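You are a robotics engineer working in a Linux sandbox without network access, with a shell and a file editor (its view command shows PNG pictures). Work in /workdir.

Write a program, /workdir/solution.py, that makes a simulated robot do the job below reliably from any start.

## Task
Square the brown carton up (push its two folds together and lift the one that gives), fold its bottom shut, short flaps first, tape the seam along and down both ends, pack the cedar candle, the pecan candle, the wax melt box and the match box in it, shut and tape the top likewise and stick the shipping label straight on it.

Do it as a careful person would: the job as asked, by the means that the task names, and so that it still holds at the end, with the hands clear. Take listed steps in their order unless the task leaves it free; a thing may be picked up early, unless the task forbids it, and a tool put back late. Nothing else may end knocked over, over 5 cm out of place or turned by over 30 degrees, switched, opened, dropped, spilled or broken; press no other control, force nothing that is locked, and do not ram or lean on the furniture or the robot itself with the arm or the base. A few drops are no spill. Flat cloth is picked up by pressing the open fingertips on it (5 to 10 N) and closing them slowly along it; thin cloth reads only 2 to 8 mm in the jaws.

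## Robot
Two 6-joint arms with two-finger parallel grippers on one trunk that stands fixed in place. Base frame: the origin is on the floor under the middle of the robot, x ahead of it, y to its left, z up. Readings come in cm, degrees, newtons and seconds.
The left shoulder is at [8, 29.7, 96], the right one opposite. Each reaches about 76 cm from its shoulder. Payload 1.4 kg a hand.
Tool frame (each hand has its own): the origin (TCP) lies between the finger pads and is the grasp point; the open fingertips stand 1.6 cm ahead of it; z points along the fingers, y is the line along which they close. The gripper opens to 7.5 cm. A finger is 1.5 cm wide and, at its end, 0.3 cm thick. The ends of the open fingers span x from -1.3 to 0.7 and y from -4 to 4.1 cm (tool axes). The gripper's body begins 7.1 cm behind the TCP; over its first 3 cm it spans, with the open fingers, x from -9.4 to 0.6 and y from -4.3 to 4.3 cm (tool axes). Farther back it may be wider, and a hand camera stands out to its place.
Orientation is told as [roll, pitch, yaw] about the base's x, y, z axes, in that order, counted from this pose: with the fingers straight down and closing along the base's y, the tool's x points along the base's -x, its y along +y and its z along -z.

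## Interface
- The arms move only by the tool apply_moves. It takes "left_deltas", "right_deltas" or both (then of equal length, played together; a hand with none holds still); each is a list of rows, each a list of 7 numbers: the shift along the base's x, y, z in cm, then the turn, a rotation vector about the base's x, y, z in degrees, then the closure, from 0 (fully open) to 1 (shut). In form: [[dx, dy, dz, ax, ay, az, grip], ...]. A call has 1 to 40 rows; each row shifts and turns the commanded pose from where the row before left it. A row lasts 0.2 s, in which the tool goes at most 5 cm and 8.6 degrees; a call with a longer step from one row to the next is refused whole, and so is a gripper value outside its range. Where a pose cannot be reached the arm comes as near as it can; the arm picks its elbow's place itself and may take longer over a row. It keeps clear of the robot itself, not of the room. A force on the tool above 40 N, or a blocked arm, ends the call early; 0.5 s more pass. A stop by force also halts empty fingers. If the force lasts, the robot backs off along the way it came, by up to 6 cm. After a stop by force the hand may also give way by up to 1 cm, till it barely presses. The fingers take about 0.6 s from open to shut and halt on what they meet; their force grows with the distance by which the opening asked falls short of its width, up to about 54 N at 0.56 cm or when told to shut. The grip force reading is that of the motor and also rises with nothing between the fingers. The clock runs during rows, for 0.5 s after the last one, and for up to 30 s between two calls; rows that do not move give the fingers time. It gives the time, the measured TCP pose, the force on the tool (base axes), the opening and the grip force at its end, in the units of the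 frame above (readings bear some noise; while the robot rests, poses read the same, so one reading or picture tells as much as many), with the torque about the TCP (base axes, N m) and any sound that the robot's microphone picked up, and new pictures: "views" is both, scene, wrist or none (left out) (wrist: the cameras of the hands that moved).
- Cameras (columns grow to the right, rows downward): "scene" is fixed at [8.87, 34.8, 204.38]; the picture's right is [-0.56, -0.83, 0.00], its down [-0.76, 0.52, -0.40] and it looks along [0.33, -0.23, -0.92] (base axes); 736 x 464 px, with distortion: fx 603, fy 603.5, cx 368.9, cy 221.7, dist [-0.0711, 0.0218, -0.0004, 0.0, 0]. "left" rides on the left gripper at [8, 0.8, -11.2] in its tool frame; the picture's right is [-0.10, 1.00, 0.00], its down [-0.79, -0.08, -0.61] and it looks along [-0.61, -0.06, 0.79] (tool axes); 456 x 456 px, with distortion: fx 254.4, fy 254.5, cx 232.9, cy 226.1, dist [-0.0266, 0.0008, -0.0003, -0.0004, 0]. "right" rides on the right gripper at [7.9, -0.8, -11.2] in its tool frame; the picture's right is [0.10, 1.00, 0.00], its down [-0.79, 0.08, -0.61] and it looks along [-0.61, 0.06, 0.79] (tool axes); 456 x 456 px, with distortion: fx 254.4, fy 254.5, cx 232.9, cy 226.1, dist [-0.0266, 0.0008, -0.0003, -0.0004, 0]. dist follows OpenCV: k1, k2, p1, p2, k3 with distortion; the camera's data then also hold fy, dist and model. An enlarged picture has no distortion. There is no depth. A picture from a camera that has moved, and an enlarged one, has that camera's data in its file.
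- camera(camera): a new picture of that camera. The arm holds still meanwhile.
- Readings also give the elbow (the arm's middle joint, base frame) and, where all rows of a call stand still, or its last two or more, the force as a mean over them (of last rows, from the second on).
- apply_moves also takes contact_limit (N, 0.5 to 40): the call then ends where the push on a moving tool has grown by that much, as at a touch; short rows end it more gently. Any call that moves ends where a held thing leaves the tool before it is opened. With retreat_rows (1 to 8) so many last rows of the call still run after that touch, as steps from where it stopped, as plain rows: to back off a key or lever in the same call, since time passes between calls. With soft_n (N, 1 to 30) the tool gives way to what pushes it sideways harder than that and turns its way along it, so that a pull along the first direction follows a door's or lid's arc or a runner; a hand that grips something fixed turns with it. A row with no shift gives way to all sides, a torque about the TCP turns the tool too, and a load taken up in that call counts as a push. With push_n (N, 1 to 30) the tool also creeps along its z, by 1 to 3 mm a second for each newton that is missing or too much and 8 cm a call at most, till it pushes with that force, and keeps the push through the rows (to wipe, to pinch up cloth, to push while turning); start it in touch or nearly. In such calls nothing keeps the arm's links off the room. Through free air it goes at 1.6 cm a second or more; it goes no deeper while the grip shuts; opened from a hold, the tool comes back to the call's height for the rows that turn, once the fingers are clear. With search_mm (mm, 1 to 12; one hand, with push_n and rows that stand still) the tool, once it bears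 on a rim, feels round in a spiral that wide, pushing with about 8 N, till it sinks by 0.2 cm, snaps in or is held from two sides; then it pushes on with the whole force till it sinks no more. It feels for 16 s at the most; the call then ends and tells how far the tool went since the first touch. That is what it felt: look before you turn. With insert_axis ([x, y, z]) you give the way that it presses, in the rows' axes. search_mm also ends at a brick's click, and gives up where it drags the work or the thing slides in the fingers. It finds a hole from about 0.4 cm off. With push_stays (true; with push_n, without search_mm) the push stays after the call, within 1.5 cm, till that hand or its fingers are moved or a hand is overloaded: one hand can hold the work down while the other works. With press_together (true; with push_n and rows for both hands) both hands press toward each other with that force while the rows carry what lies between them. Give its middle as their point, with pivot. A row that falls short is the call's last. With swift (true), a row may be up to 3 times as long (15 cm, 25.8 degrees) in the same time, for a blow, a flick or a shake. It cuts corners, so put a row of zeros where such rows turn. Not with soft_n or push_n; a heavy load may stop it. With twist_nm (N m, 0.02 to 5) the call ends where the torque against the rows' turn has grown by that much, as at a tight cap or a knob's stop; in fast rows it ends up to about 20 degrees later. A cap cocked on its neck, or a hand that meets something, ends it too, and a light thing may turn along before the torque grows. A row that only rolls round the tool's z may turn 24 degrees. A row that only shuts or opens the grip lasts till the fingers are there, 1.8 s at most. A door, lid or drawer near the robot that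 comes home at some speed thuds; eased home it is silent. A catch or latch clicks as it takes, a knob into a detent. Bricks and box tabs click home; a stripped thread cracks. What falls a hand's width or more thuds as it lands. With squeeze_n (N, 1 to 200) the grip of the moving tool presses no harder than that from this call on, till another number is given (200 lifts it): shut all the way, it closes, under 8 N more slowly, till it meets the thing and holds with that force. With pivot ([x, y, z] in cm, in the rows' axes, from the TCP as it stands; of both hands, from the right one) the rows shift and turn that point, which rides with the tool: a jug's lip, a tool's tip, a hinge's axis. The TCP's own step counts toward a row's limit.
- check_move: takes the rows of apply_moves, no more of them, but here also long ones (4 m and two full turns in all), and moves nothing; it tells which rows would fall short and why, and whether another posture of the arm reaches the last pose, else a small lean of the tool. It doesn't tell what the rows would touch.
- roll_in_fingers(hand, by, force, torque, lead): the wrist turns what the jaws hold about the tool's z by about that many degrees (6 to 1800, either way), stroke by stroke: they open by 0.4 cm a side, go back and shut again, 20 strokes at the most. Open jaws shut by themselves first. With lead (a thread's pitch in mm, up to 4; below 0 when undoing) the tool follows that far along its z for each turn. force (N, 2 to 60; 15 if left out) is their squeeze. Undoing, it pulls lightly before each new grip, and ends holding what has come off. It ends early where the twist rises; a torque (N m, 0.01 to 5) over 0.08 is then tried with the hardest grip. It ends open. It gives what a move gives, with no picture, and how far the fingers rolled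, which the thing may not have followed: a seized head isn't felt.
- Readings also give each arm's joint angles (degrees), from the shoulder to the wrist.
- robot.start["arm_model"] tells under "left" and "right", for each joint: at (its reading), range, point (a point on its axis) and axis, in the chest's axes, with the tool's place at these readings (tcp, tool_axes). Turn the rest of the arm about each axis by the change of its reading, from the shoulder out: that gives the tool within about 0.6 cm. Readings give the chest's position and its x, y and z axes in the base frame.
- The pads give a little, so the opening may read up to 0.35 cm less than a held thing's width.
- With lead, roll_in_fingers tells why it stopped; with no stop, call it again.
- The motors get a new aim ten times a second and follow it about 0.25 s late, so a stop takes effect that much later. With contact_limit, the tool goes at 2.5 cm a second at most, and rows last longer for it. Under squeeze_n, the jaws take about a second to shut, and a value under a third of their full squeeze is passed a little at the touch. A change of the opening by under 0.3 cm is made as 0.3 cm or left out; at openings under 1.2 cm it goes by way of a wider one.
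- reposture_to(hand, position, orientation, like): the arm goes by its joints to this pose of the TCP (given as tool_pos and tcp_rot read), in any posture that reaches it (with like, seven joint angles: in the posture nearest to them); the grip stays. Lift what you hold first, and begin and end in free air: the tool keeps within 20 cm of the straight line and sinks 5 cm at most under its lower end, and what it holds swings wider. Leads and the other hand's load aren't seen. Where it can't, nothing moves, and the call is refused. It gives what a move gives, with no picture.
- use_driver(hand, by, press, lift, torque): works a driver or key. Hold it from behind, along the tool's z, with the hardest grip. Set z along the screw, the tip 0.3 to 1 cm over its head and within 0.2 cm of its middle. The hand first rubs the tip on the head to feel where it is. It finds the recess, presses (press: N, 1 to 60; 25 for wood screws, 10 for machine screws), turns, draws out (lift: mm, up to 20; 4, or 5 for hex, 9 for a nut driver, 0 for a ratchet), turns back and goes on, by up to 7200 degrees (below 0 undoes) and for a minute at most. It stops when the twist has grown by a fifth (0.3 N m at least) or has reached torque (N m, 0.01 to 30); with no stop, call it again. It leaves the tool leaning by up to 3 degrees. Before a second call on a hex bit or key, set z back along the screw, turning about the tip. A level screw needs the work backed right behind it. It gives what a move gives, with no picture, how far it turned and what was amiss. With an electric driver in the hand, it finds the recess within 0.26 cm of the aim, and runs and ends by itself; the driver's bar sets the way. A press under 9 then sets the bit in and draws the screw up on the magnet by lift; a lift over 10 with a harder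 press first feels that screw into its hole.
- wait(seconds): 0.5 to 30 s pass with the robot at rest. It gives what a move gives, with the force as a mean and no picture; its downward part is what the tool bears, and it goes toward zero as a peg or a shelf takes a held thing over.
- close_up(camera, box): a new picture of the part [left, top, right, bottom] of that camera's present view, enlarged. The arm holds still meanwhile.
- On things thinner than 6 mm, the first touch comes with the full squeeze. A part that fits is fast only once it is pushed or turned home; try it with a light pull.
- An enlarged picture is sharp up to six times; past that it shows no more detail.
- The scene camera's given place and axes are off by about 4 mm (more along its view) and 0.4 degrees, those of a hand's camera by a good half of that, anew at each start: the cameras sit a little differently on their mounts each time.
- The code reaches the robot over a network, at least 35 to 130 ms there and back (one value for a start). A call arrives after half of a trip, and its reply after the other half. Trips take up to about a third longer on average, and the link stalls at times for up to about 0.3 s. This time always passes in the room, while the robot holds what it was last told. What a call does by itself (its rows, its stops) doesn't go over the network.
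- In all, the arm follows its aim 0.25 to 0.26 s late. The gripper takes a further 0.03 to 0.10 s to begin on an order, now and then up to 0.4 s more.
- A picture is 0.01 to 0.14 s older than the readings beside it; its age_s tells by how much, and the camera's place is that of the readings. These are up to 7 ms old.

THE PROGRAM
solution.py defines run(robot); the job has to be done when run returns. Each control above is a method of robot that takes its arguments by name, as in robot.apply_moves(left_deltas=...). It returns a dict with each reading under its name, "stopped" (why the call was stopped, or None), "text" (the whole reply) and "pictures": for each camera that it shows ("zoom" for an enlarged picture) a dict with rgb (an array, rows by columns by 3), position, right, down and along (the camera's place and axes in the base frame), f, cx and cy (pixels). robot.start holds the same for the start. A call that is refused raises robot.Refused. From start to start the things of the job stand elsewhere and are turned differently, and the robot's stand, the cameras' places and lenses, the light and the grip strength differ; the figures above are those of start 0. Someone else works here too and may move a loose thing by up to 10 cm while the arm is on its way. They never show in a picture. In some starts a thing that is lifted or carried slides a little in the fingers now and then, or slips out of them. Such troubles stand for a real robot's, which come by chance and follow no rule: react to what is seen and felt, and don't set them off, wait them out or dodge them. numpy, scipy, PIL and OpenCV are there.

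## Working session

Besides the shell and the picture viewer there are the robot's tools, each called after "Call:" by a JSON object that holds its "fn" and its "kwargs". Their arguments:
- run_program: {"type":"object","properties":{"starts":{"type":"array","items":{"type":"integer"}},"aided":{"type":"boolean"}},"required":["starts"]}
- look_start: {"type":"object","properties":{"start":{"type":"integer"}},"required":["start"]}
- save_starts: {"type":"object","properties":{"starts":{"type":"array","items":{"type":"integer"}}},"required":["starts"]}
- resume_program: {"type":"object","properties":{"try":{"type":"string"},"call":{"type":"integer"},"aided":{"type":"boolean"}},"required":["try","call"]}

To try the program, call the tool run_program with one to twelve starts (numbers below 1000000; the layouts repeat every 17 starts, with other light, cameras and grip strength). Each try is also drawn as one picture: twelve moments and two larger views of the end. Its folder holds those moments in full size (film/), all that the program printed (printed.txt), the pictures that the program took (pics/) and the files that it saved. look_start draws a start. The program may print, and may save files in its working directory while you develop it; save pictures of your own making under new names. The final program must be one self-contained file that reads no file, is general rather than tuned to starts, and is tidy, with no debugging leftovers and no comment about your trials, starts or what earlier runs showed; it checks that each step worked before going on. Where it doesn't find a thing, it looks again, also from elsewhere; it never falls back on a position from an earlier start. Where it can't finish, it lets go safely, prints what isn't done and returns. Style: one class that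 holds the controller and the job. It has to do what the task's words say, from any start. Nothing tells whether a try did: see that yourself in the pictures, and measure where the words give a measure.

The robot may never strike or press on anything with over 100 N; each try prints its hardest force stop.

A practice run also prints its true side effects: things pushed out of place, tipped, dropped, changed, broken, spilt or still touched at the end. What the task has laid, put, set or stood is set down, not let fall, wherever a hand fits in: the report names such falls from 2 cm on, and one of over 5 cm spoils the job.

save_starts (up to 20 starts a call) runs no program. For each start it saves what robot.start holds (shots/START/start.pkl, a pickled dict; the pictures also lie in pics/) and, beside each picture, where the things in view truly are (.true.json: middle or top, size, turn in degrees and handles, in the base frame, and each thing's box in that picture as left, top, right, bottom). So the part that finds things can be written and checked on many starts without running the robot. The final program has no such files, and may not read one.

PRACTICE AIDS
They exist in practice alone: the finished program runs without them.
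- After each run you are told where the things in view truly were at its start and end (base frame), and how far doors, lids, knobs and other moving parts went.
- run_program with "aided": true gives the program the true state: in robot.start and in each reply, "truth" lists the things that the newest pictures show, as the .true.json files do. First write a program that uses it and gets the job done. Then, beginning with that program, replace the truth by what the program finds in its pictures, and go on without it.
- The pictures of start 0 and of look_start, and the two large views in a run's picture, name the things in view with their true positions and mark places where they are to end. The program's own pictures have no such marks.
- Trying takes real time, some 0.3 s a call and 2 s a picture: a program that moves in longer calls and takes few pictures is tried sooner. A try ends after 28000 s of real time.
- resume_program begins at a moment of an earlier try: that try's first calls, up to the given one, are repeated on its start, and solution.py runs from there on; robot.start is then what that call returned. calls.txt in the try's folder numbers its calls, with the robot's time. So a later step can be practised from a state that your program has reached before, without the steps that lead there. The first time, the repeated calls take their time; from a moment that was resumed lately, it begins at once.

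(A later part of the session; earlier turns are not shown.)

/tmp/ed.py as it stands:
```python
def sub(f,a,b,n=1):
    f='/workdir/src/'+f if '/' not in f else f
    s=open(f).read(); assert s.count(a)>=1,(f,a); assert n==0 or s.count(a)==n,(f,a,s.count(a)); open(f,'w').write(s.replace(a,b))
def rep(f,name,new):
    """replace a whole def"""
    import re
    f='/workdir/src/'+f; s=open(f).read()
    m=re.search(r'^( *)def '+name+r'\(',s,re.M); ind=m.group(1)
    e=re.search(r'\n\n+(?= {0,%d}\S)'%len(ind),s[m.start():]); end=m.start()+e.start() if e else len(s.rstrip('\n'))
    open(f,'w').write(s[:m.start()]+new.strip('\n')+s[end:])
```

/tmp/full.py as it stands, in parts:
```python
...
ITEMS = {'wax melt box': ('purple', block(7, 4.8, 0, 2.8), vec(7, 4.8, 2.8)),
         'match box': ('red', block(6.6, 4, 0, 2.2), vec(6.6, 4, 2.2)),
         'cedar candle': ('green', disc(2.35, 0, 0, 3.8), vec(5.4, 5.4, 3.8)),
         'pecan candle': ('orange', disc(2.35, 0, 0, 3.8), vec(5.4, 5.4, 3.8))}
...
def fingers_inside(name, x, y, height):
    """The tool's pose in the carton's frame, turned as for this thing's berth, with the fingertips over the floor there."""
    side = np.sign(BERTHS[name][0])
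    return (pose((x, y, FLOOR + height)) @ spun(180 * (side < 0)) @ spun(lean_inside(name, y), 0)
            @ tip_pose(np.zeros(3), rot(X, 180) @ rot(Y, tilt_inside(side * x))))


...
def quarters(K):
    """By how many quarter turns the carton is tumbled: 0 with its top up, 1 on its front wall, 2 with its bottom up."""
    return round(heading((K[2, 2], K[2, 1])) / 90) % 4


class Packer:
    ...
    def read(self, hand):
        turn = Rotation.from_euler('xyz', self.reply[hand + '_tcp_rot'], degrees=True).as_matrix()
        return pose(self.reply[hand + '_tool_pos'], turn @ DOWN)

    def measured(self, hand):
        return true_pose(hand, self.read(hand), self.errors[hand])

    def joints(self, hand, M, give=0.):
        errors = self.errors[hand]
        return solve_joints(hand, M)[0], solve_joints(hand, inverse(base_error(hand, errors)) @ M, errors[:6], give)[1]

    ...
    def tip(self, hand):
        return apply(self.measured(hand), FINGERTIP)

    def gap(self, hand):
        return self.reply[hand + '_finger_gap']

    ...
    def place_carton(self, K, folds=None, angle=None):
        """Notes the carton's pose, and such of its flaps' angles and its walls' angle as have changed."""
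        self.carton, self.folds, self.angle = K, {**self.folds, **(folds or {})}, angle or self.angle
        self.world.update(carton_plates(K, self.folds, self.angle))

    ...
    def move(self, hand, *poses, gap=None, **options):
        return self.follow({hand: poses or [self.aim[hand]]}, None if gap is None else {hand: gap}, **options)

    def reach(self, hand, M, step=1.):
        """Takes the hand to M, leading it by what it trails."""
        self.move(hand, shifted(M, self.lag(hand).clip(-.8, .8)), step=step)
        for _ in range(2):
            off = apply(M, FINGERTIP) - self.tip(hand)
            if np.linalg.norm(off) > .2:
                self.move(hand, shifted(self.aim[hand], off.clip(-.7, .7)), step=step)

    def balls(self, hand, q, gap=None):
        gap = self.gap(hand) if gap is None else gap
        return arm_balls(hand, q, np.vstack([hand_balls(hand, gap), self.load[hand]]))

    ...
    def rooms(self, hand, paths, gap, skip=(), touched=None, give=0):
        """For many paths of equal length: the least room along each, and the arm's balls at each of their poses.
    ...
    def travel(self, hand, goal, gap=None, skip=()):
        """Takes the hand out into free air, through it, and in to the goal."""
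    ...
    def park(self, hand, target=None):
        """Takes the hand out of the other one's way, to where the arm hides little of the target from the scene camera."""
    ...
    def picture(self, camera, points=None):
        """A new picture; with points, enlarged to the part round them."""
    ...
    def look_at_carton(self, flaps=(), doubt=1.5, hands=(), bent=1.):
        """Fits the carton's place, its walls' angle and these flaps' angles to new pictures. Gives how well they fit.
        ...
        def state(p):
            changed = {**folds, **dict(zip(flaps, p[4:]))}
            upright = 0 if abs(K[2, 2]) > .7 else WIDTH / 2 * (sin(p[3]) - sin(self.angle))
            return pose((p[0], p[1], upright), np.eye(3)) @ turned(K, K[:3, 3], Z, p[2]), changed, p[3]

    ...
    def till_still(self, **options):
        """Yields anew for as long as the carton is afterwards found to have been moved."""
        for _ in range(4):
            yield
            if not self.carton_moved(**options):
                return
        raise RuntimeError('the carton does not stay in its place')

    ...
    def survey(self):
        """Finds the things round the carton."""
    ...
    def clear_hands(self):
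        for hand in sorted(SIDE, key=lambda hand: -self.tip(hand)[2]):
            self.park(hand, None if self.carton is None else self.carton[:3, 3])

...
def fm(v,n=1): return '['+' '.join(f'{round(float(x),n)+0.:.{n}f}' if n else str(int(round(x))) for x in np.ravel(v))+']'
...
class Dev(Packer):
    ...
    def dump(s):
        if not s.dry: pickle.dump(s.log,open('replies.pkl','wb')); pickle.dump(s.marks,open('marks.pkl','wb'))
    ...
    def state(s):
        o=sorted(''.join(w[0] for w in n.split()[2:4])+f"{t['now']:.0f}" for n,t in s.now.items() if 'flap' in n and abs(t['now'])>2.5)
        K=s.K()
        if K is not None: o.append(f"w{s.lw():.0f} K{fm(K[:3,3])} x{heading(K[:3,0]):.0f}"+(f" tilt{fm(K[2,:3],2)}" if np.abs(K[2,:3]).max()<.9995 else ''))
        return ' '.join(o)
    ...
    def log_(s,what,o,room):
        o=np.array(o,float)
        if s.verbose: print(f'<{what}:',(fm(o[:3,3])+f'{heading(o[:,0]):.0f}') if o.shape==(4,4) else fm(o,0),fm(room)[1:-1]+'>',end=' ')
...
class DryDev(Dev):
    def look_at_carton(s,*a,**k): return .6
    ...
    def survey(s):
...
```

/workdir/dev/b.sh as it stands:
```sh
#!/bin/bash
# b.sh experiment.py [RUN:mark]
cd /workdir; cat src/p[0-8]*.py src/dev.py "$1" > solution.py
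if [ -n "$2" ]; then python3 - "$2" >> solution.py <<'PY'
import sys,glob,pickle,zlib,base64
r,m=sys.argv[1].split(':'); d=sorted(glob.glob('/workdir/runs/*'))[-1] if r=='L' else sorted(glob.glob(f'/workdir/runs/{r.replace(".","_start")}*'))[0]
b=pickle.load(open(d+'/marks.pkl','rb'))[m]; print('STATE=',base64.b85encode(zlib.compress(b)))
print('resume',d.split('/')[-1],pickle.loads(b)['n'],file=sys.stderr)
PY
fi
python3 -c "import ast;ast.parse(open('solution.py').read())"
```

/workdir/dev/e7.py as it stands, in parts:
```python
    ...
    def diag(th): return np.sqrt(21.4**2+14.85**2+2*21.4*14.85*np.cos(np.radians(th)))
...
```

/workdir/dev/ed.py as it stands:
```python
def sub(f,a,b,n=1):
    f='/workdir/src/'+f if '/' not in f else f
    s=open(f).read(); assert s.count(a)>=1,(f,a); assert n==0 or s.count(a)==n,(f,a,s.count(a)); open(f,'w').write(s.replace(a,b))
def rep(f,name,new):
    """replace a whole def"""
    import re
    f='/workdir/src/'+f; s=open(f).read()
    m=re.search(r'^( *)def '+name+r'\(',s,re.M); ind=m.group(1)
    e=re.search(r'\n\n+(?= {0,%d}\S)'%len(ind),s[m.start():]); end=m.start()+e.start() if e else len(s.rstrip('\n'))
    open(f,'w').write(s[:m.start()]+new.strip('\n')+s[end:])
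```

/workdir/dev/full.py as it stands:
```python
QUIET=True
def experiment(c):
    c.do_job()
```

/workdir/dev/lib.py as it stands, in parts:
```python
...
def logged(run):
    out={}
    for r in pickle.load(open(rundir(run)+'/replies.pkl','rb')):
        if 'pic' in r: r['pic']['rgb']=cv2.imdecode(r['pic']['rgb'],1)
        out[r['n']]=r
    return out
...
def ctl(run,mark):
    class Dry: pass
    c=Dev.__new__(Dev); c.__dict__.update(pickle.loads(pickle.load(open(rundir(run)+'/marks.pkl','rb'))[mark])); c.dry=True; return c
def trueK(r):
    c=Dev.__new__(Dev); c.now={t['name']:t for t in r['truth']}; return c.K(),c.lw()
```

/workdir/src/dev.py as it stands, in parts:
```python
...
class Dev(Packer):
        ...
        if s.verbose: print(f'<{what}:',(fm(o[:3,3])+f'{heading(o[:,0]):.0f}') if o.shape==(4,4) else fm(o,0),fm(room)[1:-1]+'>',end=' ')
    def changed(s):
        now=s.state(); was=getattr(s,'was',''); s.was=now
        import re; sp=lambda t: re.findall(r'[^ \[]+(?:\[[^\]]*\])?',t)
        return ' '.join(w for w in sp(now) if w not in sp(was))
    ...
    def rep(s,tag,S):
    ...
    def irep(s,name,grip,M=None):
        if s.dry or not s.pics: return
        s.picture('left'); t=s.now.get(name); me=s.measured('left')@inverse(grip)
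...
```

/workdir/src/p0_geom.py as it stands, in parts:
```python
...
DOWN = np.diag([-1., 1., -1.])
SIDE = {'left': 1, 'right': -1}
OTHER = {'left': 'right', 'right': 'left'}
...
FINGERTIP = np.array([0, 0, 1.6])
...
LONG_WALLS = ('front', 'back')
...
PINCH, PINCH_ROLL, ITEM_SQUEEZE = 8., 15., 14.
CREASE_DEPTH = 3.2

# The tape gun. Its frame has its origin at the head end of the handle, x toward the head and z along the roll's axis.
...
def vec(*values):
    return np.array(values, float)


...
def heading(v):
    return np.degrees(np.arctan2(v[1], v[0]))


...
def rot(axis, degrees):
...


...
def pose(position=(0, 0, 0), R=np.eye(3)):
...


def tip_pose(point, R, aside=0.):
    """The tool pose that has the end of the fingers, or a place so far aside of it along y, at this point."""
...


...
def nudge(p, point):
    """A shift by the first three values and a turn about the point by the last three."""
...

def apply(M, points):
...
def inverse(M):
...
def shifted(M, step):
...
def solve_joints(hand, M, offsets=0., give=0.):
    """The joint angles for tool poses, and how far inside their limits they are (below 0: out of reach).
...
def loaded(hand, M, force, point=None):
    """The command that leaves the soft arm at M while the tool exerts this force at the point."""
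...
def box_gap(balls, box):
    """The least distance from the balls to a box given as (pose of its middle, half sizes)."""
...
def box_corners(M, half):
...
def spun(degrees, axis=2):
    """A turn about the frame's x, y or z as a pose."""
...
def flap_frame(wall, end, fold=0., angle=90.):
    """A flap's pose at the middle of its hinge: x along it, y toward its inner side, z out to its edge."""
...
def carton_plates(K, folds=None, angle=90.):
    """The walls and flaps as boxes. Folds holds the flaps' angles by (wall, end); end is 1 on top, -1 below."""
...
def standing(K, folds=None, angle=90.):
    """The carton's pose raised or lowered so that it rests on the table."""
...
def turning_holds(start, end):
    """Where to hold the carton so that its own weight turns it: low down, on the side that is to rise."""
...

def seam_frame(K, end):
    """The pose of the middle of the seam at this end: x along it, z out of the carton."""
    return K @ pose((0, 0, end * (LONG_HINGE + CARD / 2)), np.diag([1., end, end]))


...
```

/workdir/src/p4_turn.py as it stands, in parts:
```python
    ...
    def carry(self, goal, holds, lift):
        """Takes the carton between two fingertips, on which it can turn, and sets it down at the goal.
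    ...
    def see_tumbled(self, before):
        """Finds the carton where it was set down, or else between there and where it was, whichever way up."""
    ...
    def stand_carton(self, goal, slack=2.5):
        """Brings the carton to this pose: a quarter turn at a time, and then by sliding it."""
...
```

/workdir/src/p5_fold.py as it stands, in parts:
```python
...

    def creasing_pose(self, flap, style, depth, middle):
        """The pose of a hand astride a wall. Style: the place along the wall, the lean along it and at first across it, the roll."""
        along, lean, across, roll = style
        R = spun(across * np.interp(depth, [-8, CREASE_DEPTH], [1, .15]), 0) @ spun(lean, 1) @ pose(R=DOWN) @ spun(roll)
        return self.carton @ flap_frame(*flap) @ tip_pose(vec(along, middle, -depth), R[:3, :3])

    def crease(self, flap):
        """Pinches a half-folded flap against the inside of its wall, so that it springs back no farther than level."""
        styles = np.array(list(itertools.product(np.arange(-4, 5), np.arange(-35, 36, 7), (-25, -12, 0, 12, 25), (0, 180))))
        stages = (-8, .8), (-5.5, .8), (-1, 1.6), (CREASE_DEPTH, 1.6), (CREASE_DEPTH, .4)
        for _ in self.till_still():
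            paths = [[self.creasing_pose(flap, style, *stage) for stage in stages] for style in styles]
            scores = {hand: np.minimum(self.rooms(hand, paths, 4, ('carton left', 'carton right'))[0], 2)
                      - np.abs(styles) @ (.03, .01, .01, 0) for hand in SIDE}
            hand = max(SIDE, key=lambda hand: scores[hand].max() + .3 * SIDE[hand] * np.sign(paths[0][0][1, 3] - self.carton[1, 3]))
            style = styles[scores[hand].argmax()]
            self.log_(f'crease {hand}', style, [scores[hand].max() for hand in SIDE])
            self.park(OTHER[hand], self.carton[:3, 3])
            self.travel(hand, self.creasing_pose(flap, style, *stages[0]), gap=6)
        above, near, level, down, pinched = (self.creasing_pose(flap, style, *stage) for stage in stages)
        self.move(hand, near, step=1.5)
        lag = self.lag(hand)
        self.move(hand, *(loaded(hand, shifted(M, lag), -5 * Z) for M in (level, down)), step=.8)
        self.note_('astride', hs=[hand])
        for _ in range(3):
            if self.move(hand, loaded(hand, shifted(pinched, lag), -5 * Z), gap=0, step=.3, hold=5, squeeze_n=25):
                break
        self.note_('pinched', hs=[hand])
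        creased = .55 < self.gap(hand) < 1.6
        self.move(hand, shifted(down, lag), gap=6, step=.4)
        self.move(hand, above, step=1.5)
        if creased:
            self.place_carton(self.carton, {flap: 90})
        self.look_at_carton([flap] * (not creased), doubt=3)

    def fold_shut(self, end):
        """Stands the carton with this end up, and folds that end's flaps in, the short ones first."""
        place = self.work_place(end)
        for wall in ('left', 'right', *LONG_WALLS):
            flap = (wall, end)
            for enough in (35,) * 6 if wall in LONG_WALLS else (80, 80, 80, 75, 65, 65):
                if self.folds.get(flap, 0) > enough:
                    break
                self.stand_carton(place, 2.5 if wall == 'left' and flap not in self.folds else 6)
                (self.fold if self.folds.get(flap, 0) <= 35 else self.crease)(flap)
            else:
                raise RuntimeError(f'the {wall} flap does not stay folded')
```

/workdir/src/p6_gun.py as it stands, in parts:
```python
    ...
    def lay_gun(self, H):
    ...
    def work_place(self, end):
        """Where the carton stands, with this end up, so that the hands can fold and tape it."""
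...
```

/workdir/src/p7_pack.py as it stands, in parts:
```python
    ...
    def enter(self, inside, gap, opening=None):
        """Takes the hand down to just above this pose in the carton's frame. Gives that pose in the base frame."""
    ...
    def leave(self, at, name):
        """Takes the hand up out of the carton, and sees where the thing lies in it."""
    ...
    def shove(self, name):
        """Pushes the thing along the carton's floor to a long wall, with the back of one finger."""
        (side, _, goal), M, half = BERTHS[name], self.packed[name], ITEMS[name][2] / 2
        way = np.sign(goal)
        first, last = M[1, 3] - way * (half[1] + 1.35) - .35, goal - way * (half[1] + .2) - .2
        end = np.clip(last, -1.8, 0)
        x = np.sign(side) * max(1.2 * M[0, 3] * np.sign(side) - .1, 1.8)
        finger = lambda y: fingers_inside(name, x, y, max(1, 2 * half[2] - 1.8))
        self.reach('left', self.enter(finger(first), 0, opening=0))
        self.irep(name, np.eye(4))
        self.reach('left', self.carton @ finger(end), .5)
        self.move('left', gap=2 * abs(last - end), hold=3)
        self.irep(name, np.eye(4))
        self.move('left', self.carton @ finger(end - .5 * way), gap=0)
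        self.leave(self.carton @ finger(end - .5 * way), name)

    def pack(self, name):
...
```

```bash
cd /workdir && cat > /tmp/a.py <<'E'
exec(open('/workdir/dev/lib.py').read())
c=ctl('078.1','e1'); L=logged('078.1')
for ns,nk in (((367,369,370,372,373),361),((372,373,374),376),((324,326,327),318)):
    Kt,w=trueK(L[nk]); K=shifted(Kt,(.45,-.35,.05))
    c.place_carton(K,angle=w)
    for n in ns:
        c.reply=L[n]; M=c.measured('left'); q=solve_joints('left',M)[0]; b=c.balls('left',q)
        near={k:box_gap(b,v) for k,v in c.world.items()}
        k=sorted(near,key=near.get)[:3]
        T=inverse(K)@M
        print(n,'tip',fm(apply(T,FINGERTIP)),'z',fm(T[:3,2],2),'q',fm(q,0),[(x[7:],float(round(near[x],1)),int(np.argmin([box_gap(bb[None],c.world[x]) for bb in b]))) for x in k])
print([(t['name'][13:],t['now']) for t in L[376]['truth'] if 'flap' in t['name']])
E
python /tmp/a.py;  grep -v NOTE runs/078_start1/log.txt | sed -n '/@s7/,$p' | sed 's/<in: \[\][^>]*>//g' | cut -c1-260 
```

```text
367 tip [5.4 -3.5 -3.8] z [0.37 -0.33 -0.87] q [-47 44 86 28 20 94] [('left 1', 0.1, 47), ('left -1', 0.5, 0), ('front 1', 0.6, 48)]
369 tip [5.8 -3.5 -3.6] z [0.37 -0.32 -0.87] q [-46 44 85 29 20 94] [('left 1', -0.2, 47), ('front 1', 0.4, 48), ('left -1', 0.7, 0)]
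370 tip [6.1 -1.4 -3.2] z [0.38 -0.19 -0.91] q [-46 44 81 41 21 95] [('left 1', -0.3, 47), ('front 1', 0.2, 48), ('left -1', 1.1, 0)]
372 tip [6.2 -0.4 -3.1] z [0.39 -0.21 -0.90] q [-46 42 86 37 22 95] [('left 1', -0.2, 47), ('back 1', 0.8, 42), ('left -1', 1.2, 0)]
373 tip [6.4 -0.8 -2.6] z [0.40 -0.23 -0.89] q [-46 42 86 36 23 95] [('left 1', 0.0, 47), ('back 1', 1.0, 42), ('left -1', 1.3, 0)]
372 tip [6.0 -3.3 -3.1] z [0.32 -0.31 -0.90] q [-46 42 86 37 22 95] [('left 1', -0.6, 47), ('back 1', 0.9, 42), ('left -1', 1.2, 0)]
373 tip [6.1 -3.8 -2.6] z [0.33 -0.33 -0.89] q [-46 42 86 36 23 95] [('left 1', -0.3, 47), ('back 1', 1.0, 42), ('front', 1.2, 3)]
374 tip [5.5 -3.9 -3.0] z [0.32 -0.28 -0.91] q [-47 44 82 42 22 95] [('left 1', -0.1, 47), ('front 1', 0.6, 48), ('left -1', 1.2, 0)]
324 tip [-2.8 -0.2 -3.6] z [-0.24 -0.16 -0.96] q [-32 48 70 56 -16 -72] [('left 1', -0.4, 48), ('right 1', 0.8, 47), ('left', 1.0, 39)]
326 tip [-2.5 -0.2 -3.6] z [-0.24 -0.17 -0.96] q [-32 48 71 56 -16 -72] [('left 1', -0.6, 48), ('left', 0.8, 39), ('right 1', 1.1, 47)]
327 tip [-2.3 -0.1 -3.7] z [-0.24 -0.17 -0.96] q [-32 48 71 55 -16 -72] [('left 1', -0.7, 48), ('left', 0.6, 39), ('back -1', 0.7, 2)]
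[('front top flap', -1.5), ('left top flap', -0.7), ('back top flap', 0.8), ('right top flap', -0.0), ('left bottom flap', 89.9), ('front bottom flap', 90.2)]
@s7=530 t1036  #538 saw q0.49/1  err[0.4 -0.3 0.1]-0,-0 | rb90
  #548 saw q0.48/1  err[0.4 -0.3 0.1]-0,-0 | 
#549 wax[-2.1 4.5]0=[-2.0 4.9 -3.2]t4 mat?[6.0 4.1]24=[5.8 4.1 -3.4]t0 ced[-1.8 -2.9]0=[-1.6 -2.6 -2.7]t5
 #551 saw q0.49/1  err[0.4 -0.3 0.1]-0,-0 | bb90
  #564 saw q0.50/1  err[0.4 -0.3 0.1]-0,-0 | fb90
#565 wax[-2.0 4.4]0=[-2.0 4.9 -3.2]t4 mat[5.8 3.9]24=[5.8 4.1 -3.4]t0 ced[-1.2 -4.6]0=[-1.3 -4.4 -2.8]t5

@s8=565 t1110  #577 saw q0.35/2  err[0.6 -0.2 0.1]-1,-0 | lb90
#579 saw q0.38/2  err[0.7 -0.3 0.1]-0,-0 | 
  #591 saw q0.35/2  err[0.9 0.1 0.1]-1,-1 | bb90 K[39.7 0.9 81.2]
#593 saw q0.36/2  err[0.9 0.1 0.1]-0,-0 | 
#594 wax[-1.8 4.6]0=[-2.0 4.8 -3.2]t4 mat[5.5 4.6]12=[5.6 4.5 -3.4]t0 ced[-1.8 -4.5]0=[-2.0 -4.6 -2.7]t5 pec[2.0 -0.9]0=[2.2 -0.8 -2.7]t6

@s9=594 t1158 <work on the carton: [43.0 -1.0 81.3]36 0.6> <pinch: [32 45 45 40 -15 -15] 2.0 2.0> #598 saw q0.49/1  err[0.4 -0.3 0.1]-0,-1 | rb90
#607 saw q0.48/1  err[0.4 -0.4 0.1]-0,-0 | K[42.6 -0.5 81.2] x37
<fold left left: [-4 150 5 20 0] 0.6 0.6> #611 saw q0.47/1  err[0.4 -0.4 0.1]-0,-0 | fb90 K[42.5 -0.5 81.2]
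<flap: [54 25] 5.3 5.1> #620 saw q0.53/1 lt54 err[0.4 -0.4 0.0]-0,-0 | lt54
<crease left: [4 7 -12 180] 0.8 -52.2> #624 saw q0.46/1 lt54 err[0.4 -0.4 0.0]-0,-0 | bb90
#630 saw q0.46/1  err[0.4 -0.4 0.0]-0,-0 | lt83 K[41.9 -0.8 81.2]
<fold right right: [0 0 5 12 0] 0.4 1.1> #635 saw q0.48/1  err[0.4 -0.4 0.0]-0,0 | fb90 rb90 K[41.9 -0.9 81.2] x36
<flap: [48 23] 4.9 4.7> #644 saw q0.49/1 rt48 err[0.4 -0.4 0.0]-0,0 | rt50 K[41.2 -1.4 81.2] x37
<crease right: [4 0 0 180] 0.9 1.3> #649 saw q0.33/2 rt48 err[0.8 -0.5 0.0]-0,0 | 
#651 saw q0.35/2 rt48 err[0.8 -0.5 0.0]-0,-0 | 
#658 saw q0.39/2  err[0.6 -0.4 0.0]-0,-0 | rt88 x36
<fold front right: [0 320 5 20 -20] 0.0 0.1> #662 saw q0.47/1  err[0.4 -0.4 0.0]-0,0 | lb90 K[41.3 -1.4 81.2]
<flap: [48 19] 4.7 4.3> #671 saw q0.47/1 ft48 err[0.4 -0.3 0.0]-0,0 | bb90 ft47 lt87 w90 K[40.7 -2.6 81.2]
<fold back left: [6 60 5 5 0] -0.1 -0.3> #676 saw q0.53/1 ft48 err[0.4 -0.3 0.0]-0,-0 | rb90
<flap: [47 -8] 5.7 4.2> #685 saw q0.57/1 ft48 bt47 err[0.3 -0.3 0.0]-0,-1 | bt47 fb90 K[40.5 -2.5 81.2] x35

@s10=685 t1363 <work on the carton: [43.0 -1.0 81.3]36 0.6> <pinch: [32 45 45 40 -15 -15] 2.0 2.0> #691 saw q0.49/1 ft48 bt47 err[0.4 -0.3 0.1]-0,-0 | lb90
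#700 saw q0.51/1 ft48 bt47 err[0.4 -0.3 0.0]-0,-0 | K[42.4 -0.9 81.2] x37
<gun: [21.3 47.9 78.9]-43 11.0> <hold: [4] 4.0> #711 saw q0.40/2 ft48 bt47 err[0.4 -0.4 0.0]-0,0 | bb90 K[42.4 -0.8 81.2]
#713 saw q0.41/2 ft48 bt47 err[0.4 -0.4 0.0]0,1 | fb90 K[42.4 -0.9 81.2]
<hold: [4] 4.0> #718 saw q0.48/1  err[0.4 -0.4 0.1]0,1 | bt90 ft90 lt90 rb90 rt90 K[42.4 -0.8 81.2]
#738 saw q0.47/1  err[0.4 -0.3 0.1]-0,0 | lb90 lt91
<tape: [] 1.0> <hold: [8] 2.3> #742 saw q0.46/1  err[0.4 -0.3 0.1]0,-0 | fb90 rb90 rt91 K[42.4 -0.9 81.2]
<hold: [8] 2.3> #746 saw q0.44/1  err[0.4 -0.3 0.1]0,-0 | 
#776 saw q0.43/1  err[0.4 -0.4 0.1]0,-0 | lb90 lt90 K[42.4 -0.8 81.2]
<tape: [] 0.8> <wall: [] 1.0> <grip: [0 -3 0] 9.5> 
@s11=788 t1581 <gun: [20.6 48.3 78.9]-43 8.5> <grip: [-1 -3 0] 7.1> 
@s12=804 t1610 <work on the carton: [43.0 -1.0 81.3]36 0.6> <take the label: [45 -1] 0.7> #825 saw q0.38/2  err[0.4 -0.4 0.1]-0,-0 | bb90 rb90 rt90
#827 saw q0.43/2  err[0.5 -0.4 0.1]0,0 | fb90 K[42.4 -0.9 81.2]
<held: [] -0.3 -0.3 1.1> <press the label on: [315 0 15] 3.7> 
@s13=842 t1670 <press the label on: [315 0 15] 3.7> #847 saw q0.43/1  err[0.4 -0.3 0.0]-0,0 | lb90
#854 saw q0.44/2  err[0.5 -0.3 0.0]-0,-0 | rb90
#860 saw q0.44/1  err[0.4 -0.3 0.0]-0,0 | lb90
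#866 saw q0.43/1  err[0.4 -0.3 0.1]-0,-0 | 
<label lies: [-0.2 0.0 -86.7]1 0.0> 
@s14=867 t1754 The carton is packed, taped and labelled.
```

```bash
cd /workdir && cat > /tmp/e.py <<'E'
exec(open('/workdir/dev/ed.py').read())
f='p7_pack.py'
rep(f,'way_in','''
    def clearest(self, M, gap, play):
        """The pose near M in which the left hand is clearest of the carton and the goods. Play: shifts and turns allowed."""
        K = self.carton
        boxes = [box for part, box in carton_plates(K, self.folds).items() if not part.endswith('-1')]
        boxes += [(K @ at, ITEMS[name][2] / 2) for name, at in self.packed.items() if play[0]]
        steps = self.random.uniform(-1, 1, (600, 4)) * self.random.random((600, 1)) ** .5 * play
        poses = np.array([nudge(np.r_[K[:3, :2] @ step[:2], K[:3, :2] @ step[2:]], apply(M, FINGERTIP)) @ M for step in steps])
        q, margin = self.joints('left', poses)
        balls = self.balls('left', q, gap)
        room = np.array([margin / 3, *(box_gap(balls, box) for box in boxes)])
        k = np.argmin(np.exp(-2 * room.clip(-5)).sum(0) + steps ** 2 @ (.01, .01, .0005, .0005))
        self.tight_(room[:, k].min(), steps[k])
        return poses[k]

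    def way_in(self, at, gap):
        """Poses that lead down to this one in the carton."""
        way = [at]
        for rise in (.8, *[2.4] * 8):
            way.append(self.clearest(shifted(way[-1], rise * Z), gap, (1.6, 1.6, 8, 6)))
        return way[:0:-1]
''')
sub(f,'''        x = np.sign(side) * max(1.2 * M[0, 3] * np.sign(side) - .1, 1.8)
        finger = lambda y: fingers_inside(name, x, y, max(1, 2 * half[2] - 1.8))
        self.reach('left', self.enter(finger(first), 0, opening=0))
        self.irep(name, np.eye(4))
        self.reach('left', self.carton @ finger(end), .5)
        self.move('left', gap=2 * abs(last - end), hold=3)
        self.irep(name, np.eye(4))
        self.move('left', self.carton @ finger(end - .5 * way), gap=0)
        self.leave(self.carton @ finger(end - .5 * way), name)
''','''        x, spread = np.sign(side) * max(M[0, 3] * np.sign(side) + .3, 1.8), 2 * abs(last - end)
        finger = lambda y, gap: self.clearest(self.carton @ fingers_inside(name, x, y, max(1, 2 * half[2] - 1.8)), gap, (0, 0, 10, 12))
        self.reach('left', self.enter(inverse(self.carton) @ finger(first, 0), 0, opening=0))
        self.irep(name, np.eye(4))
        self.reach('left', finger(end, spread), .5)
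        self.move('left', gap=spread, hold=3)
        self.irep(name, np.eye(4))
        back = finger(end - .5 * way, spread)
        self.move('left', back, gap=0, hold=4)
        self.leave(back, name)
''')
sub('dev.py',"    def changed(s):","    tight=[]\n    def tight_(s,r,st): s.tight=s.tight[-40:]+[(r,st)]\n    def changed(s):")
E
python /tmp/e.py; cat > /tmp/a.py <<'E'
exec(open('/workdir/dev/lib.py').read())
c=ctl('078.1','s6')
for (x0,y0,yaw) in ((41,0,40),(45,-6,50),(47,0,50),(39,3,60)):
    c.place_carton(standing(pose((x0,y0,0),rot(Z,yaw)),c.folds)); o=[]
    for name,x,y,g in (('match box',4.9,-3.5,0),('match box',4.9,0,4.2),('wax melt box',-2.6,-3.8,0),('wax melt box',-2.6,0,4.1),('cedar candle',-2.3,.9,0),('cedar candle',-2.3,-1.8,0)):
        t=time.time(); c.clearest(c.carton@fingers_inside(name,x,y,1),g,(0,0,.01,.01)); a=c.tight[-1][0]
        c.clearest(c.carton@fingers_inside(name,x,y,1),g,(0,0,10,12)); o.append(f'{name[:3]} {a:.1f}>{c.tight[-1][0]:.1f}{fm(c.tight[-1][1][2:],0)}')
    print(x0,y0,yaw,*o,f'{time.time()-t:.2f}')
E
python /tmp/a.py
```

```text
41 0 40 mat 0.3>0.7[-3 -1] mat 0.4>0.9[-1 -2] wax -0.4>0.2[-2 -3] wax -0.5>0.1[0 -3] ced -0.6>0.2[1 -3] ced -0.4>0.3[-1 -3] 0.08
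45 -6 50 mat 0.2>0.4[-4 0] mat 0.3>0.3[-1 0] wax 0.8>0.7[-2 -1] wax 0.7>0.7[0 -1] ced 0.7>0.7[0 -1] ced 0.7>0.7[-1 -1] 0.08
47 0 50 mat 0.3>0.6[-3 -1] mat 0.4>0.6[-2 -1] wax 0.2>0.5[-2 -2] wax 0.1>0.4[0 -2] ced 0.0>0.4[0 -2] ced 0.2>0.5[0 -2] 0.08
39 3 60 mat -0.4>0.0[-4 1] mat -0.5>-0.0[-1 2] wax 0.8>0.9[-2 0] wax 0.8>0.8[0 0] ced 0.7>0.7[0 -1] ced 0.7>0.7[-1 -1] 0.08
```

```bash
cd /workdir && cat dev/dry.py | head -50; cat dev/dall.sh; nproc
```

```text
#!/usr/bin/env python3
"""kinematic dry run of solution.py: dry.py START | dry.py RUN:CALL [-v]"""
import io,contextlib,os,sys
exec(open('/workdir/dev/lib.py').read())
class Dry:
    class Refused(Exception): pass
    def __init__(s,arg):
        i=s.layout=int(arg)%17; s.start=pickle.load(open(f'/workdir/shots/{i}/start.pkl','rb')); s.start['truth']=list(truth_of(i).values())
        if 'STATE' in ns:
            import base64,zlib; st=pickle.loads(zlib.decompress(base64.b85decode(ns['STATE']))); s.start.update(st['reply']); s.start['truth']=list(st['now'].values())
        s.n=0; s.msg=[]; s.ctl=None
        s.M={h:pose(s.start[h+'_tool_pos'],rpy(*s.start[h+'_tcp_rot'])) for h in SIDE}; s.g={h:s.start[h+'_finger_gap'] for h in SIDE}
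        if 'STATE' in ns: s.M=dict(st['sent'])
    def sag(s,h):
        w,p=s.ctl.weight[h]; return loaded(h,s.M[h],-w*Z,apply(s.M[h],p)) if w else s.M[h]
    def reply(s):
        r=dict(s.start); r['stopped']=None; r['text']=''
        for k in [k for k in r if 'out of reach' in k]: del r[k]
        for h in SIDE:
            M=s.sag(h); r[h+'_tool_pos']=list(M[:3,3]); r[h+'_tcp_rot']=list(Rotation.from_matrix(M[:3,:3]@DOWN).as_euler('xyz',degrees=True)); r[h+'_finger_gap']=s.g[h]
        r['pictures']=dict(s.start['pictures'],zoom=s.start['pictures']['scene']); return r
    def apply_moves(s,left_deltas=None,right_deltas=None,**kw):
        s.n+=1; D={h:d for h,d in zip(SIDE,(left_deltas,right_deltas)) if d}; W={}; c=s.ctl
        def w(k,v,lim):
            if v<lim: W[k]=min(W.get(k,99),round(float(v),1))
        for i in range(len(next(iter(D.values())))):
            for h,d in D.items():
                r=d[i]; assert np.linalg.norm(r[:3])<=5 and np.linalg.norm(r[3:6])<=8.6
                s.M[h]=pose(s.M[h][:3,3]+r[:3],Rotation.from_rotvec(r[3:6],degrees=True).as_matrix()@s.M[h][:3,:3]); s.g[h]=7.5*(1-r[6])
            Q={h:solve_joints(h,s.sag(h)) for h in SIDE}; B={h:c.balls(h,solve_joints(h,true_pose(h,s.sag(h),c.errors[h]))[0],s.g[h]) for h in SIDE}
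            for h in D:
                q,m=Q[h]; w(f'{h[0]}:j{np.minimum(q-JOINT_LOW,JOINT_HIGH-q).argmin()}',m,4)
                for k,b in c.world.items(): w(f'{h[0]}:{k}',box_gap(B[h],b),-.5 if k=='robot' else 1.5 if k=='mast' else float(os.environ.get("LIM",.5)))
            w('arms',arm_gap(B['left'],B['right']),1.5)
        if W: s.msg.append(f'{c.n+1}:'+' '.join(f'{k}={v}' for k,v in W.items()))
        return s.reply()
    def camera(s,**k): s.n+=1; return s.reply()
    close_up=wait=camera
if __name__=='__main__':
    os.chdir('/tmp'); ns={}; exec(open(os.environ.get('SOL','/workdir/solution.py')).read(),ns)
    d=Dry(sys.argv[1])
    try:
        with contextlib.redirect_stdout(sys.stdout if '-v' in sys.argv else io.StringIO()): ns['run'](d)
    finally: print(' | '.join(d.msg) or 'clear', f'({d.n} calls)')
#!/bin/bash
cp /workdir/solution.py /tmp/full.py
export OMP_NUM_THREADS=1 OPENBLAS_NUM_THREADS=1 SOL=/tmp/full.py
echo ${@:-$(seq 0 16)} | tr ' ' '\n' | xargs -P2 -I{} sh -c 'python3 /workdir/dev/dry.py {} -v > /tmp/d{}.txt 2>&1'
2
```

```bash
cd /workdir && cat >> dev/lib.py <<'E'
def dryctl(i):
    import io,contextlib
    g=dict(globals()); g['ns']={}; src=open('/workdir/dev/dry.py').read(); exec(src[src.index('class Dry'):src.index('if __name__')],g)
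    d=g['Dry'](i); c=DryDev(d); c.verbose=False
    with contextlib.redirect_stdout(io.StringIO()): c.survey()
    return c
E
cat > /tmp/a.py <<'E'
exec(open('/workdir/dev/lib.py').read())
W={}
for i in range(17):
    c=dryctl(i); c.place_carton(c.carton,angle=87.5); W[i]=[c.work_place(-1)]
    for n in ITEMS: del c.world['item '+n]
    W[i].append(c.work_place(1)); print(i,*[fm(K[:2,3],0)+f'{heading(K[:,0]):.0f}' for K in W[i]],end='; ')
pickle.dump(W,open('/workdir/dev/W.pkl','wb'))
E
python /tmp/a.py
```

```text
Traceback (most recent call last):
  File "/tmp/a.py", line 4, in <module>
    c=dryctl(i); c.place_carton(c.carton,angle=87.5); W[i]=[c.work_place(-1)]
  File "<string>", line 67, in dryctl
  File "<string>", line 2428, in survey
  File "<string>", line 1081, in park
  File "<string>", line 1065, in travel
  File "<string>", line 958, in move
  File "<string>", line 925, in follow
  File "<string>", line 2310, in call
  File "<string>", line 866, in call
  File "<string>", line 29, in apply_moves
NameError: name 'os' is not defined. Did you mean: 's'? Or did you forget to import 'os'?
```

```bash
cd /workdir && sed -i '1s/import sys,/import os,sys,/' dev/lib.py && python /tmp/a.py && cat > /tmp/b.py <<'E'
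exec(open('/workdir/dev/lib.py').read())
c=dryctl(0)
def cp(K,flap,style,depth,middle):
    along, lean, across, roll = style
    R = spun(across * np.interp(depth, [-8, CREASE_DEPTH], [1, .15]), 0) @ spun(lean, 1) @ pose(R=DOWN) @ spun(roll)
    return K @ flap_frame(*flap) @ tip_pose(vec(along, middle, -depth), R[:3, :3])
styles = np.array(list(itertools.product(np.arange(-4, 5), np.arange(-35, 36, 7), (-45,-35,-25, -12, 0, 12), (0, 180))))
for top in (-8,-6.5):
  stages = (top, .8), (-5, .8), (-3,1.2),(-1, 1.6),(.4,1.6),(1.8,1.6), (CREASE_DEPTH, 1.6), (CREASE_DEPTH, .4)
  for x,y,yaw in ((43,-1,36),(43.7,-1.5,39),(47,-1,41),(45,-7,36),(47,-4,41),(43,3,41)):
    K=standing(pose((x,y,0),rot(Z,yaw)@np.diag([1.,-1,-1]))); c.place_carton(K,angle=87.5); flap=('left',-1)
    paths=[[cp(K,flap,s,*st) for st in stages] for s in styles]
    r=np.minimum(c.rooms('left',paths,4,('carton left','carton right','board'))[0],2); sc=r-np.abs(styles)@(.03,.01,.01,0); k=sc.argmax()
    print(top,x,y,yaw,styles[k],round(r[k],1))
E
python /tmp/b.py
```

```text
0 [43 -1]36 [45 -1]36; 1 [39 -4]36 [41 -1]36; 2 [47 -1]41 [45 -1]36; 3 [47 -1]41 [45 -1]36; 4 [43 -1]36 [45 -1]36; 5 [47 -1]41 [45 -1]36; 6 [43 -1]36 [45 -1]36; 7 [43 -1]36 [45 -1]36; 8 [39 -4]36 [41 -1]36; 9 [39 -4]36 [41 -1]36; 10 [43 -1]36 [45 -1]36; 11 [43 -1]36 [45 -1]36; 12 [43 -1]36 [45 -1]36; 13 [43 -1]36 [45 -1]36; 14 [39 -4]36 [41 -1]36; 15 [43 -1]36 [45 -1]36; 16 [43 -1]36 [45 -1]36; -8 43 -1 36 [  4   7 -35 180] 1.1
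-8 43.7 -1.5 39 [  4   7 -45 180] 1.1
-8 47 -1 41 [  3  14 -45 180] 0.8
-8 45 -7 36 [  1  35 -12 180] 0.2
-8 47 -4 41 [  1  35 -12 180] 0.2
-8 43 3 41 [  4   0 -45 180] 1.3
-6.5 43 -1 36 [  4   7 -35 180] 1.1
-6.5 43.7 -1.5 39 [  4   7 -45 180] 1.1
-6.5 47 -1 41 [  3  14 -45 180] 0.8
-6.5 45 -7 36 [  1  35 -12 180] 0.2
-6.5 47 -4 41 [  1  35   0 180] 0.2
-6.5 43 3 41 [  4   0 -45 180] 1.3
```

```bash
cd /workdir && cat > /tmp/e.py <<'E'
exec(open('/workdir/dev/ed.py').read())
f='p5_fold.py'
s=open('/workdir/src/'+f).read(); a=s.index('    def creasing_pose'); b=s.index('    def crease(')
open('/workdir/src/'+f,'w').write(s[:a]+s[b:])
sub('p0_geom.py','def seam_frame(K, end):','''def creasing_path(K, flap, style):
    """The poses of a hand that goes astride a wall. Style: the place along the wall, the lean along it and at first across it, the roll."""
    along, lean, across, roll = style
    turn = lambda depth: spun(across * np.interp(depth, [-8, 3.2], [1, .15]), 0) @ spun(lean, 1) @ pose(R=DOWN) @ spun(roll)
    return K @ flap_frame(*flap) @ [tip_pose(vec(along, middle, -depth), turn(depth)[:3, :3]) for depth, middle in ASTRIDE]


def seam_frame(K, end):''')
sub('p0_geom.py','CREASE_DEPTH = 3.2\n','''# The way of the fingers astride a wall: how far below its hinge, and how far inside of it.
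ASTRIDE = (-8, .8), (-5.5, .8), (-3, 1.2), (-1, 1.6), (.4, 1.6), (1.8, 1.6), (3.2, 1.6), (3.2, .4)
''')
rep(f,'crease','''
    def crease(self, flap):
        """Pinches a half-folded flap against the inside of its wall, so that it springs back no farther than level."""
        styles = np.array(list(itertools.product(range(-4, 5), range(-35, 36, 7), (-45, -35, -25, -12, 0, 12, 25), (0, 180))))
        for _ in self.till_still():
            paths = [creasing_path(self.carton, flap, style) for style in styles]
            scores = {hand: np.minimum(self.rooms(hand, paths, 4, ('carton left', 'carton right'))[0], 2)
                      - np.abs(styles) @ (.03, .015, .007, 0) for hand in SIDE}
            hand = max(SIDE, key=lambda hand: scores[hand].max() + .3 * (hand == flap[0]))
            if scores[hand].max() < -2:
                raise RuntimeError(f'no room to crease the {flap[0]} flap')
            above, near, *down, pinched = paths[scores[hand].argmax()]
            self.log_(f'crease {hand}', styles[scores[hand].argmax()], [scores[hand].max() for hand in SIDE])
            self.park(OTHER[hand], self.carton[:3, 3])
            self.travel(hand, above, gap=6)
        self.move(hand, near, step=1.5)
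        lag = self.lag(hand)
        self.move(hand, *(loaded(hand, shifted(M, lag), -5 * Z) for M in down[1:]), step=.8)
        self.note_('astride', hs=[hand])
        creased = self.tip(hand)[2] < apply(pinched, FINGERTIP)[2] + 2
        if creased:
            any(self.move(hand, loaded(hand, shifted(pinched, lag), -5 * Z), gap=0, step=.3, hold=5, squeeze_n=25) for _ in range(3))
            self.note_('pinched', hs=[hand])
            creased = .55 < self.gap(hand) < 1.6
        self.move(hand, shifted(down[-1], lag), gap=6, step=.4)
        self.move(hand, *down[-2::-1], above, step=1.5)
        if creased:
            self.place_carton(self.carton, {flap: 90})
        else:
            self.park(hand, self.carton[:3, 3])
        self.look_at_carton([flap] * (not creased), doubt=3)
''')
rep(f,'fold_shut','''
    def fold_shut(self, end):
        """Stands the carton with this end up, and folds that end's flaps in, the short ones first."""
        place, flaps = self.work_place(end), [(wall, end) for wall in (*SIDE, *LONG_WALLS)]
        tries = dict.fromkeys(flaps, 0)
        enough = lambda flap: 35 if flap[0] in LONG_WALLS else np.interp(tries[flap], [2, 4], [80, 68])
        while flap := next((flap for flap in flaps if self.folds.get(flap, 0) <= enough(flap)), None):
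            if tries[flap] == 5:
                raise RuntimeError(f'the {flap[0]} flap does not stay folded')
            self.stand_carton(place, 6 if flap[0] != 'left' and tries[flap] < 2 else 2.5 + min(tries[flap], 1))
            tries[flap] += 1
            (self.fold if self.folds.get(flap, 0) <= 35 else self.crease)(flap)
            if flap[0] in LONG_WALLS and self.folds[flap] <= enough(flap):
                self.clear_hands()
                for short in flaps[:2]:
                    self.look_at_carton([short])
''')
E
python /tmp/e.py; cat > dev/h1.py <<'E'
QUIET=True
def experiment(c):
    global PINCH_ROLL
    import builtins
    c.park('right'); 
    if c.held: c.lay_gun(c.gun)
    c.verbose=False
    def note_(tag,*a,**k):
        if c.dry: return
        c.picture('scene',box_corners(pose(c.carton[:3,3]),vec(15,15,8))); K=c.K()
        if K is not None: print(f"{tag}:{heading((K[2,2],K[2,1])):.0f}",end=' ')
    c.note_=note_
    base=c.carton.copy()
    for roll,old in ((15,True),(15,True),(15,False),(15,False),(0,False),(0,False),(15,False),(15,False)):
        PINCH_ROLL=roll; K=c.carton; q=quarters(K)
        step=standing(base@spun(90*(q-quarters(base)+1),0),c.folds)
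        print('\nroll',roll,'old' if old else 'new',q,quarters(step),end=' ')
        c.carry(step,[pose((0,*(3*step[2,1:3])))] if old else turning_holds(K,step),1); c.see_tumbled(K); print(c.state(),end=' ')
E
dev/b.sh dev/h1.py 078.2:s5 && python dev/dry.py 2 -v 2>&1 | tail -12 | cut -c1-1500
```

```text
roll 15 old 2 3 bb90 fb90 lb90 rb91 w89 K[43.5 -2.3 88.4] x49 
roll 15 old 3 0 bb90 fb90 lb90 rb91 w89 K[43.5 -2.3 88.4] x49 
roll 15 new 0 1 bb90 fb90 lb90 rb91 w89 K[43.5 -2.3 88.4] x49 
roll 15 new 1 2 bb90 fb90 lb90 rb91 w89 K[43.5 -2.3 88.4] x49 
roll 0 new 2 3 bb90 fb90 lb90 rb91 w89 K[43.5 -2.3 88.4] x49 
roll 0 new 3 0 bb90 fb90 lb90 rb91 w89 K[43.5 -2.3 88.4] x49 
roll 15 new 0 1 bb90 fb90 lb90 rb91 w89 K[43.5 -2.3 88.4] x49 
roll 15 new 1 2 bb90 fb90 lb90 rb91 w89 K[43.5 -2.3 88.4] x49 real 6
259:l:carton left=-0.9 r:carton right=-0.5 l:carton left -1=-1.1 r:carton right -1=-0.4 l:carton front=-0.5 l:carton front -1=-0.6 r:carton front -1=-0.5 | 260:l:carton front=-0.1 l:carton front -1=-0.7 l:carton left=-0.6 l:carton left -1=-0.7 r:carton front -1=-0.3 r:carton right -1=0.1 | 261:l:carton front -1=0.1 | 262:l:carton front -1=-0.7 l:carton left -1=-0.6 l:carton left=0.1 | 263:l:carton front -1=-0.8 l:carton back -1=0.1 l:carton left=-1.0 l:carton left -1=-0.8 r:carton front -1=-0.6 r:carton back -1=-0.6 r:carton right -1=-0.6 r:carton right=-0.7 | 264:l:carton front -1=0.1 l:carton back -1=0.5 l:carton left=-0.9 l:carton left -1=-0.3 r:carton front -1=-0.2 r:carton back -1=-0.3 r:carton right=-0.7 r:carton right -1=-0.7 | 265:l:carton left=-0.7 l:carton left -1=0.3 r:carton front -1=0.4 r:carton back -1=0.3 r:carton right=-0.8 r:carton right -1=-0.3 | 269:l:carton left=-0.7 r:carton right=-0.8 l:carton left 1=-1.1 l:carton front=0.2 l:carton front 1=0.2 r:carton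 front=0.2 | 270:l:carton front=-0.7 l:carton front 1=-0.6 l:carton left=-0.7 l:carton left 1=-1.1 r:carton front=-0.6 r:carton right=-0.7 | 271:l:carton front=-0.8 l:carton front 1=-0.6 l:carton left=-0.2 l:carton left 1=0.1 r:carton front=-0.1 | 272:l:carton front=-0.8 l:carton front 1=-0.2 l:carton left=-0.4 l:carton left 1=0.1 r:carton front=-0.5 r:carton right=0.4 | 273:l:carton front=-1.1 l:carton front 1=-0.2 l:carton left=-1.0 l:carton left 1=-0.9 r:carton front=-0.6 r:carton right=-0.8 r:carton riresume 078_start2 253
```

Call:
{"fn": "resume_program", "kwargs": {"try": "078_start2", "call": 253, "aided": true}}

```text
start 2: the program ran to its end; ended at 761 s after 156 calls; force stops 0; side effects: none; picture: runs/079_start2/film.png
truly, at the start (base frame, cm): brown carton middle [52.1, 3.2, 76.2], turned -102.0 degrees; cedar candle middle [63.1, 30.2, 78.3], turned -89.0 degrees; brown carton inside top [47.7, 4.1, 83.6], turned -102.0 degrees; pecan candle middle [55.4, 21.1, 78.3], turned -89.0 degrees; wax melt box middle [63.4, 21.2, 77.8], turned -89.0 degrees; match box middle [55.1, 30.2, 77.5], turned -89.0 degrees; shipping label middle [54.4, -29.1, 83.5], turned -95.0 degrees; brown carton back bottom flap middle [40.6, -9.3, 77.1], turned to 0.0 degrees (shut 90.0, open 0.0); brown carton front bottom flap middle [43.5, 4.9, 76.2], turned to 0.0 degrees (shut 90.0, open 0.0); brown carton back wall middle [49.2, -11.0, 77.1], turned to 178.0 degrees (shut 90.0, open 0.0); brown carton left bottom flap middle [44.5, 8.0, 76.8], turned to 0.0 degrees (shut 90.0, open 0.0); teal t-shirt middle [49.1, 63.9, 79.1], its own corners (two of the hem, then the upper outer ends) [[45.9, 62.8, 76.9], [48.5, 62.2, 76.1], [54.9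, 55.3, 76.1], [46.4, 73.9, 76.2]], the middle of its top edge [53.4, 65.6, 76.2], 21% lying open; brown carton left wall middle [52.7, 6.4, 76.8], turned to 2.0 degrees (shut 90.0, open 0.0); brown carton back top flap middle [57.7, -12.8, 77.1], turned to 0.0 degrees (shut 90.0, open 0.0); red tape gun middle [53.8, 44.3, 78.9], turned 1.0 degrees; brown carton front top flap middle [60.7, 1.4, 76.2], turned to 0.0 degrees (shut 90.0, open 0.0)
truly, at the end (base frame, cm): brown carton middle [37.7, 2.8, 88.4], turned -130.0 degrees; cedar candle middle [63.1, 30.2, 78.3], turned -89.0 degrees; brown carton inside top [43.3, -2.0, 92.9], turned -130.0 degrees; pecan candle middle [55.4, 21.1, 78.3], turned -89.0 degrees; match box middle [55.1, 30.2, 77.5], turned -89.0 degrees; shipping label middle [54.4, -29.1, 83.5], turned -95.0 degrees; brown carton right wall middle [36.4, -10.2, 88.4], turned to 89.0 degrees (shut 90.0, open 0.0); brown carton left wall middle [50.2, 6.1, 88.4], turned to 89.0 degrees (shut 90.0, open 0.0); brown carton right bottom flap middle [38.8, -7.4, 93.1], turned to 89.8 degrees (shut 90.0, open 0.0); brown carton left bottom flap middle [47.7, 3.3, 93.1], turned to 89.8 degrees (shut 90.0, open 0.0); brown carton left top flap middle [50.1, 6.1, 80.0], turned to 0.3 degrees (shut 90.0, open 0.0); brown carton right top flap middle [36.4, -10.2, 80.0], turned to -0.0 degrees (shut 90.0, open 0.0); brown carton front bottom flap middle [40.5, 0.4, 93.5], turned to 90.1 degrees (shut 90.0, open 0.0); brown carton back bottom flap middle [46.1, -4.5, 93.5], turned to 90.1 degrees (shut 90.0, open 0.0); brown carton back wall middle [48.9, -6.9, 88.4], turned to 91.0 degrees (shut 90.0, open 0.0); brown carton front top flap middle [37.7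, 2.8, 79.6], turned to 1.0 degrees (shut 90.0, open 0.0)
truly, parts that move: brown carton back bottom flap turns from 90 (shut) to 0 (open) degrees: 0 at the start, 0 to 90.4 on the way, 90.1 at the end; brown carton front bottom flap turns from 90 (shut) to 0 (open) degrees: 0 at the start, 0 to 90.4 on the way, 90.1 at the end; brown carton back wall turns from 90 (shut) to 0 (open) degrees: 178 at the start, 45 to 178 on the way, 91 at the end; brown carton left bottom flap turns from 90 (shut) to 0 (open) degrees: 0 at the start, -0.4 to 172 on the way, 89.8 at the end; brown carton left wall turns from 90 (shut) to 0 (open) degrees: 2 at the start, 2 to 135 on the way, 89 at the end; brown carton back top flap turns from 90 (shut) to 0 (open) degrees: 0 at the start, -0.8 to 7.6 on the way, 1.2 at the end; brown carton front top flap turns from 90 (shut) to 0 (open) degrees: 0 at the start, -2 to 8.2 on the way, 1 at the end; brown carton left top flap turns from 90 (shut) to 0 (open) degrees: 0 at the start, 0 to 0.4 on the way, 0.3 at the end
real 369
```

```bash
cd /workdir && cat runs/079_start2/log.txt
```

```text
roll 15 old 2 3 held:-180 4:-151 7:-109 10:-109 12:-93 down:-92 bb90 fb90 lb90 w89 K[43.2 -2.0 83.6] x49 
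roll 15 old 3 0 held:-90 4:-60 7:13 10:10 12:3 down:1 lb90 rb90 w89 K[43.4 -2.0 81.2] x49 
roll 15 new 0 1 held:0 4:27 7:53 10:95 12:92 down:91 bb90 lb90 rb90 w89 K[43.2 -1.9 83.6] x50 
roll 15 new 1 2 held:90 4:116 7:141 10:-173 12:-176 down:-177 bb90 fb90 lb90 rb90 w89 K[43.2 -1.9 88.4] x50 
roll 0 new 2 3 held:-180 4:-151 7:-56 10:-57 12:-58 down:-57 bb90 fb90 lb90 w89 K[39.6 1.6 83.6] x39 
roll 0 new 3 0 held:-90 4:-89 7:-89 10:-89 12:-50 down:-50 lb90 rb90 w89 K[49.3 -7.1 81.2] x50 
roll 15 new 0 1 held:-0 4:26 7:53 10:93 12:90 down:90 bb90 fb90 lb90 rb90 w89 K[43.3 -2.0 83.6] x48 
roll 15 new 1 2 held:90 4:117 7:143 10:-176 12:-176 down:-177 bb90 fb90 lb90 rb90 w89 K[43.3 -2.0 88.4] x50 
```

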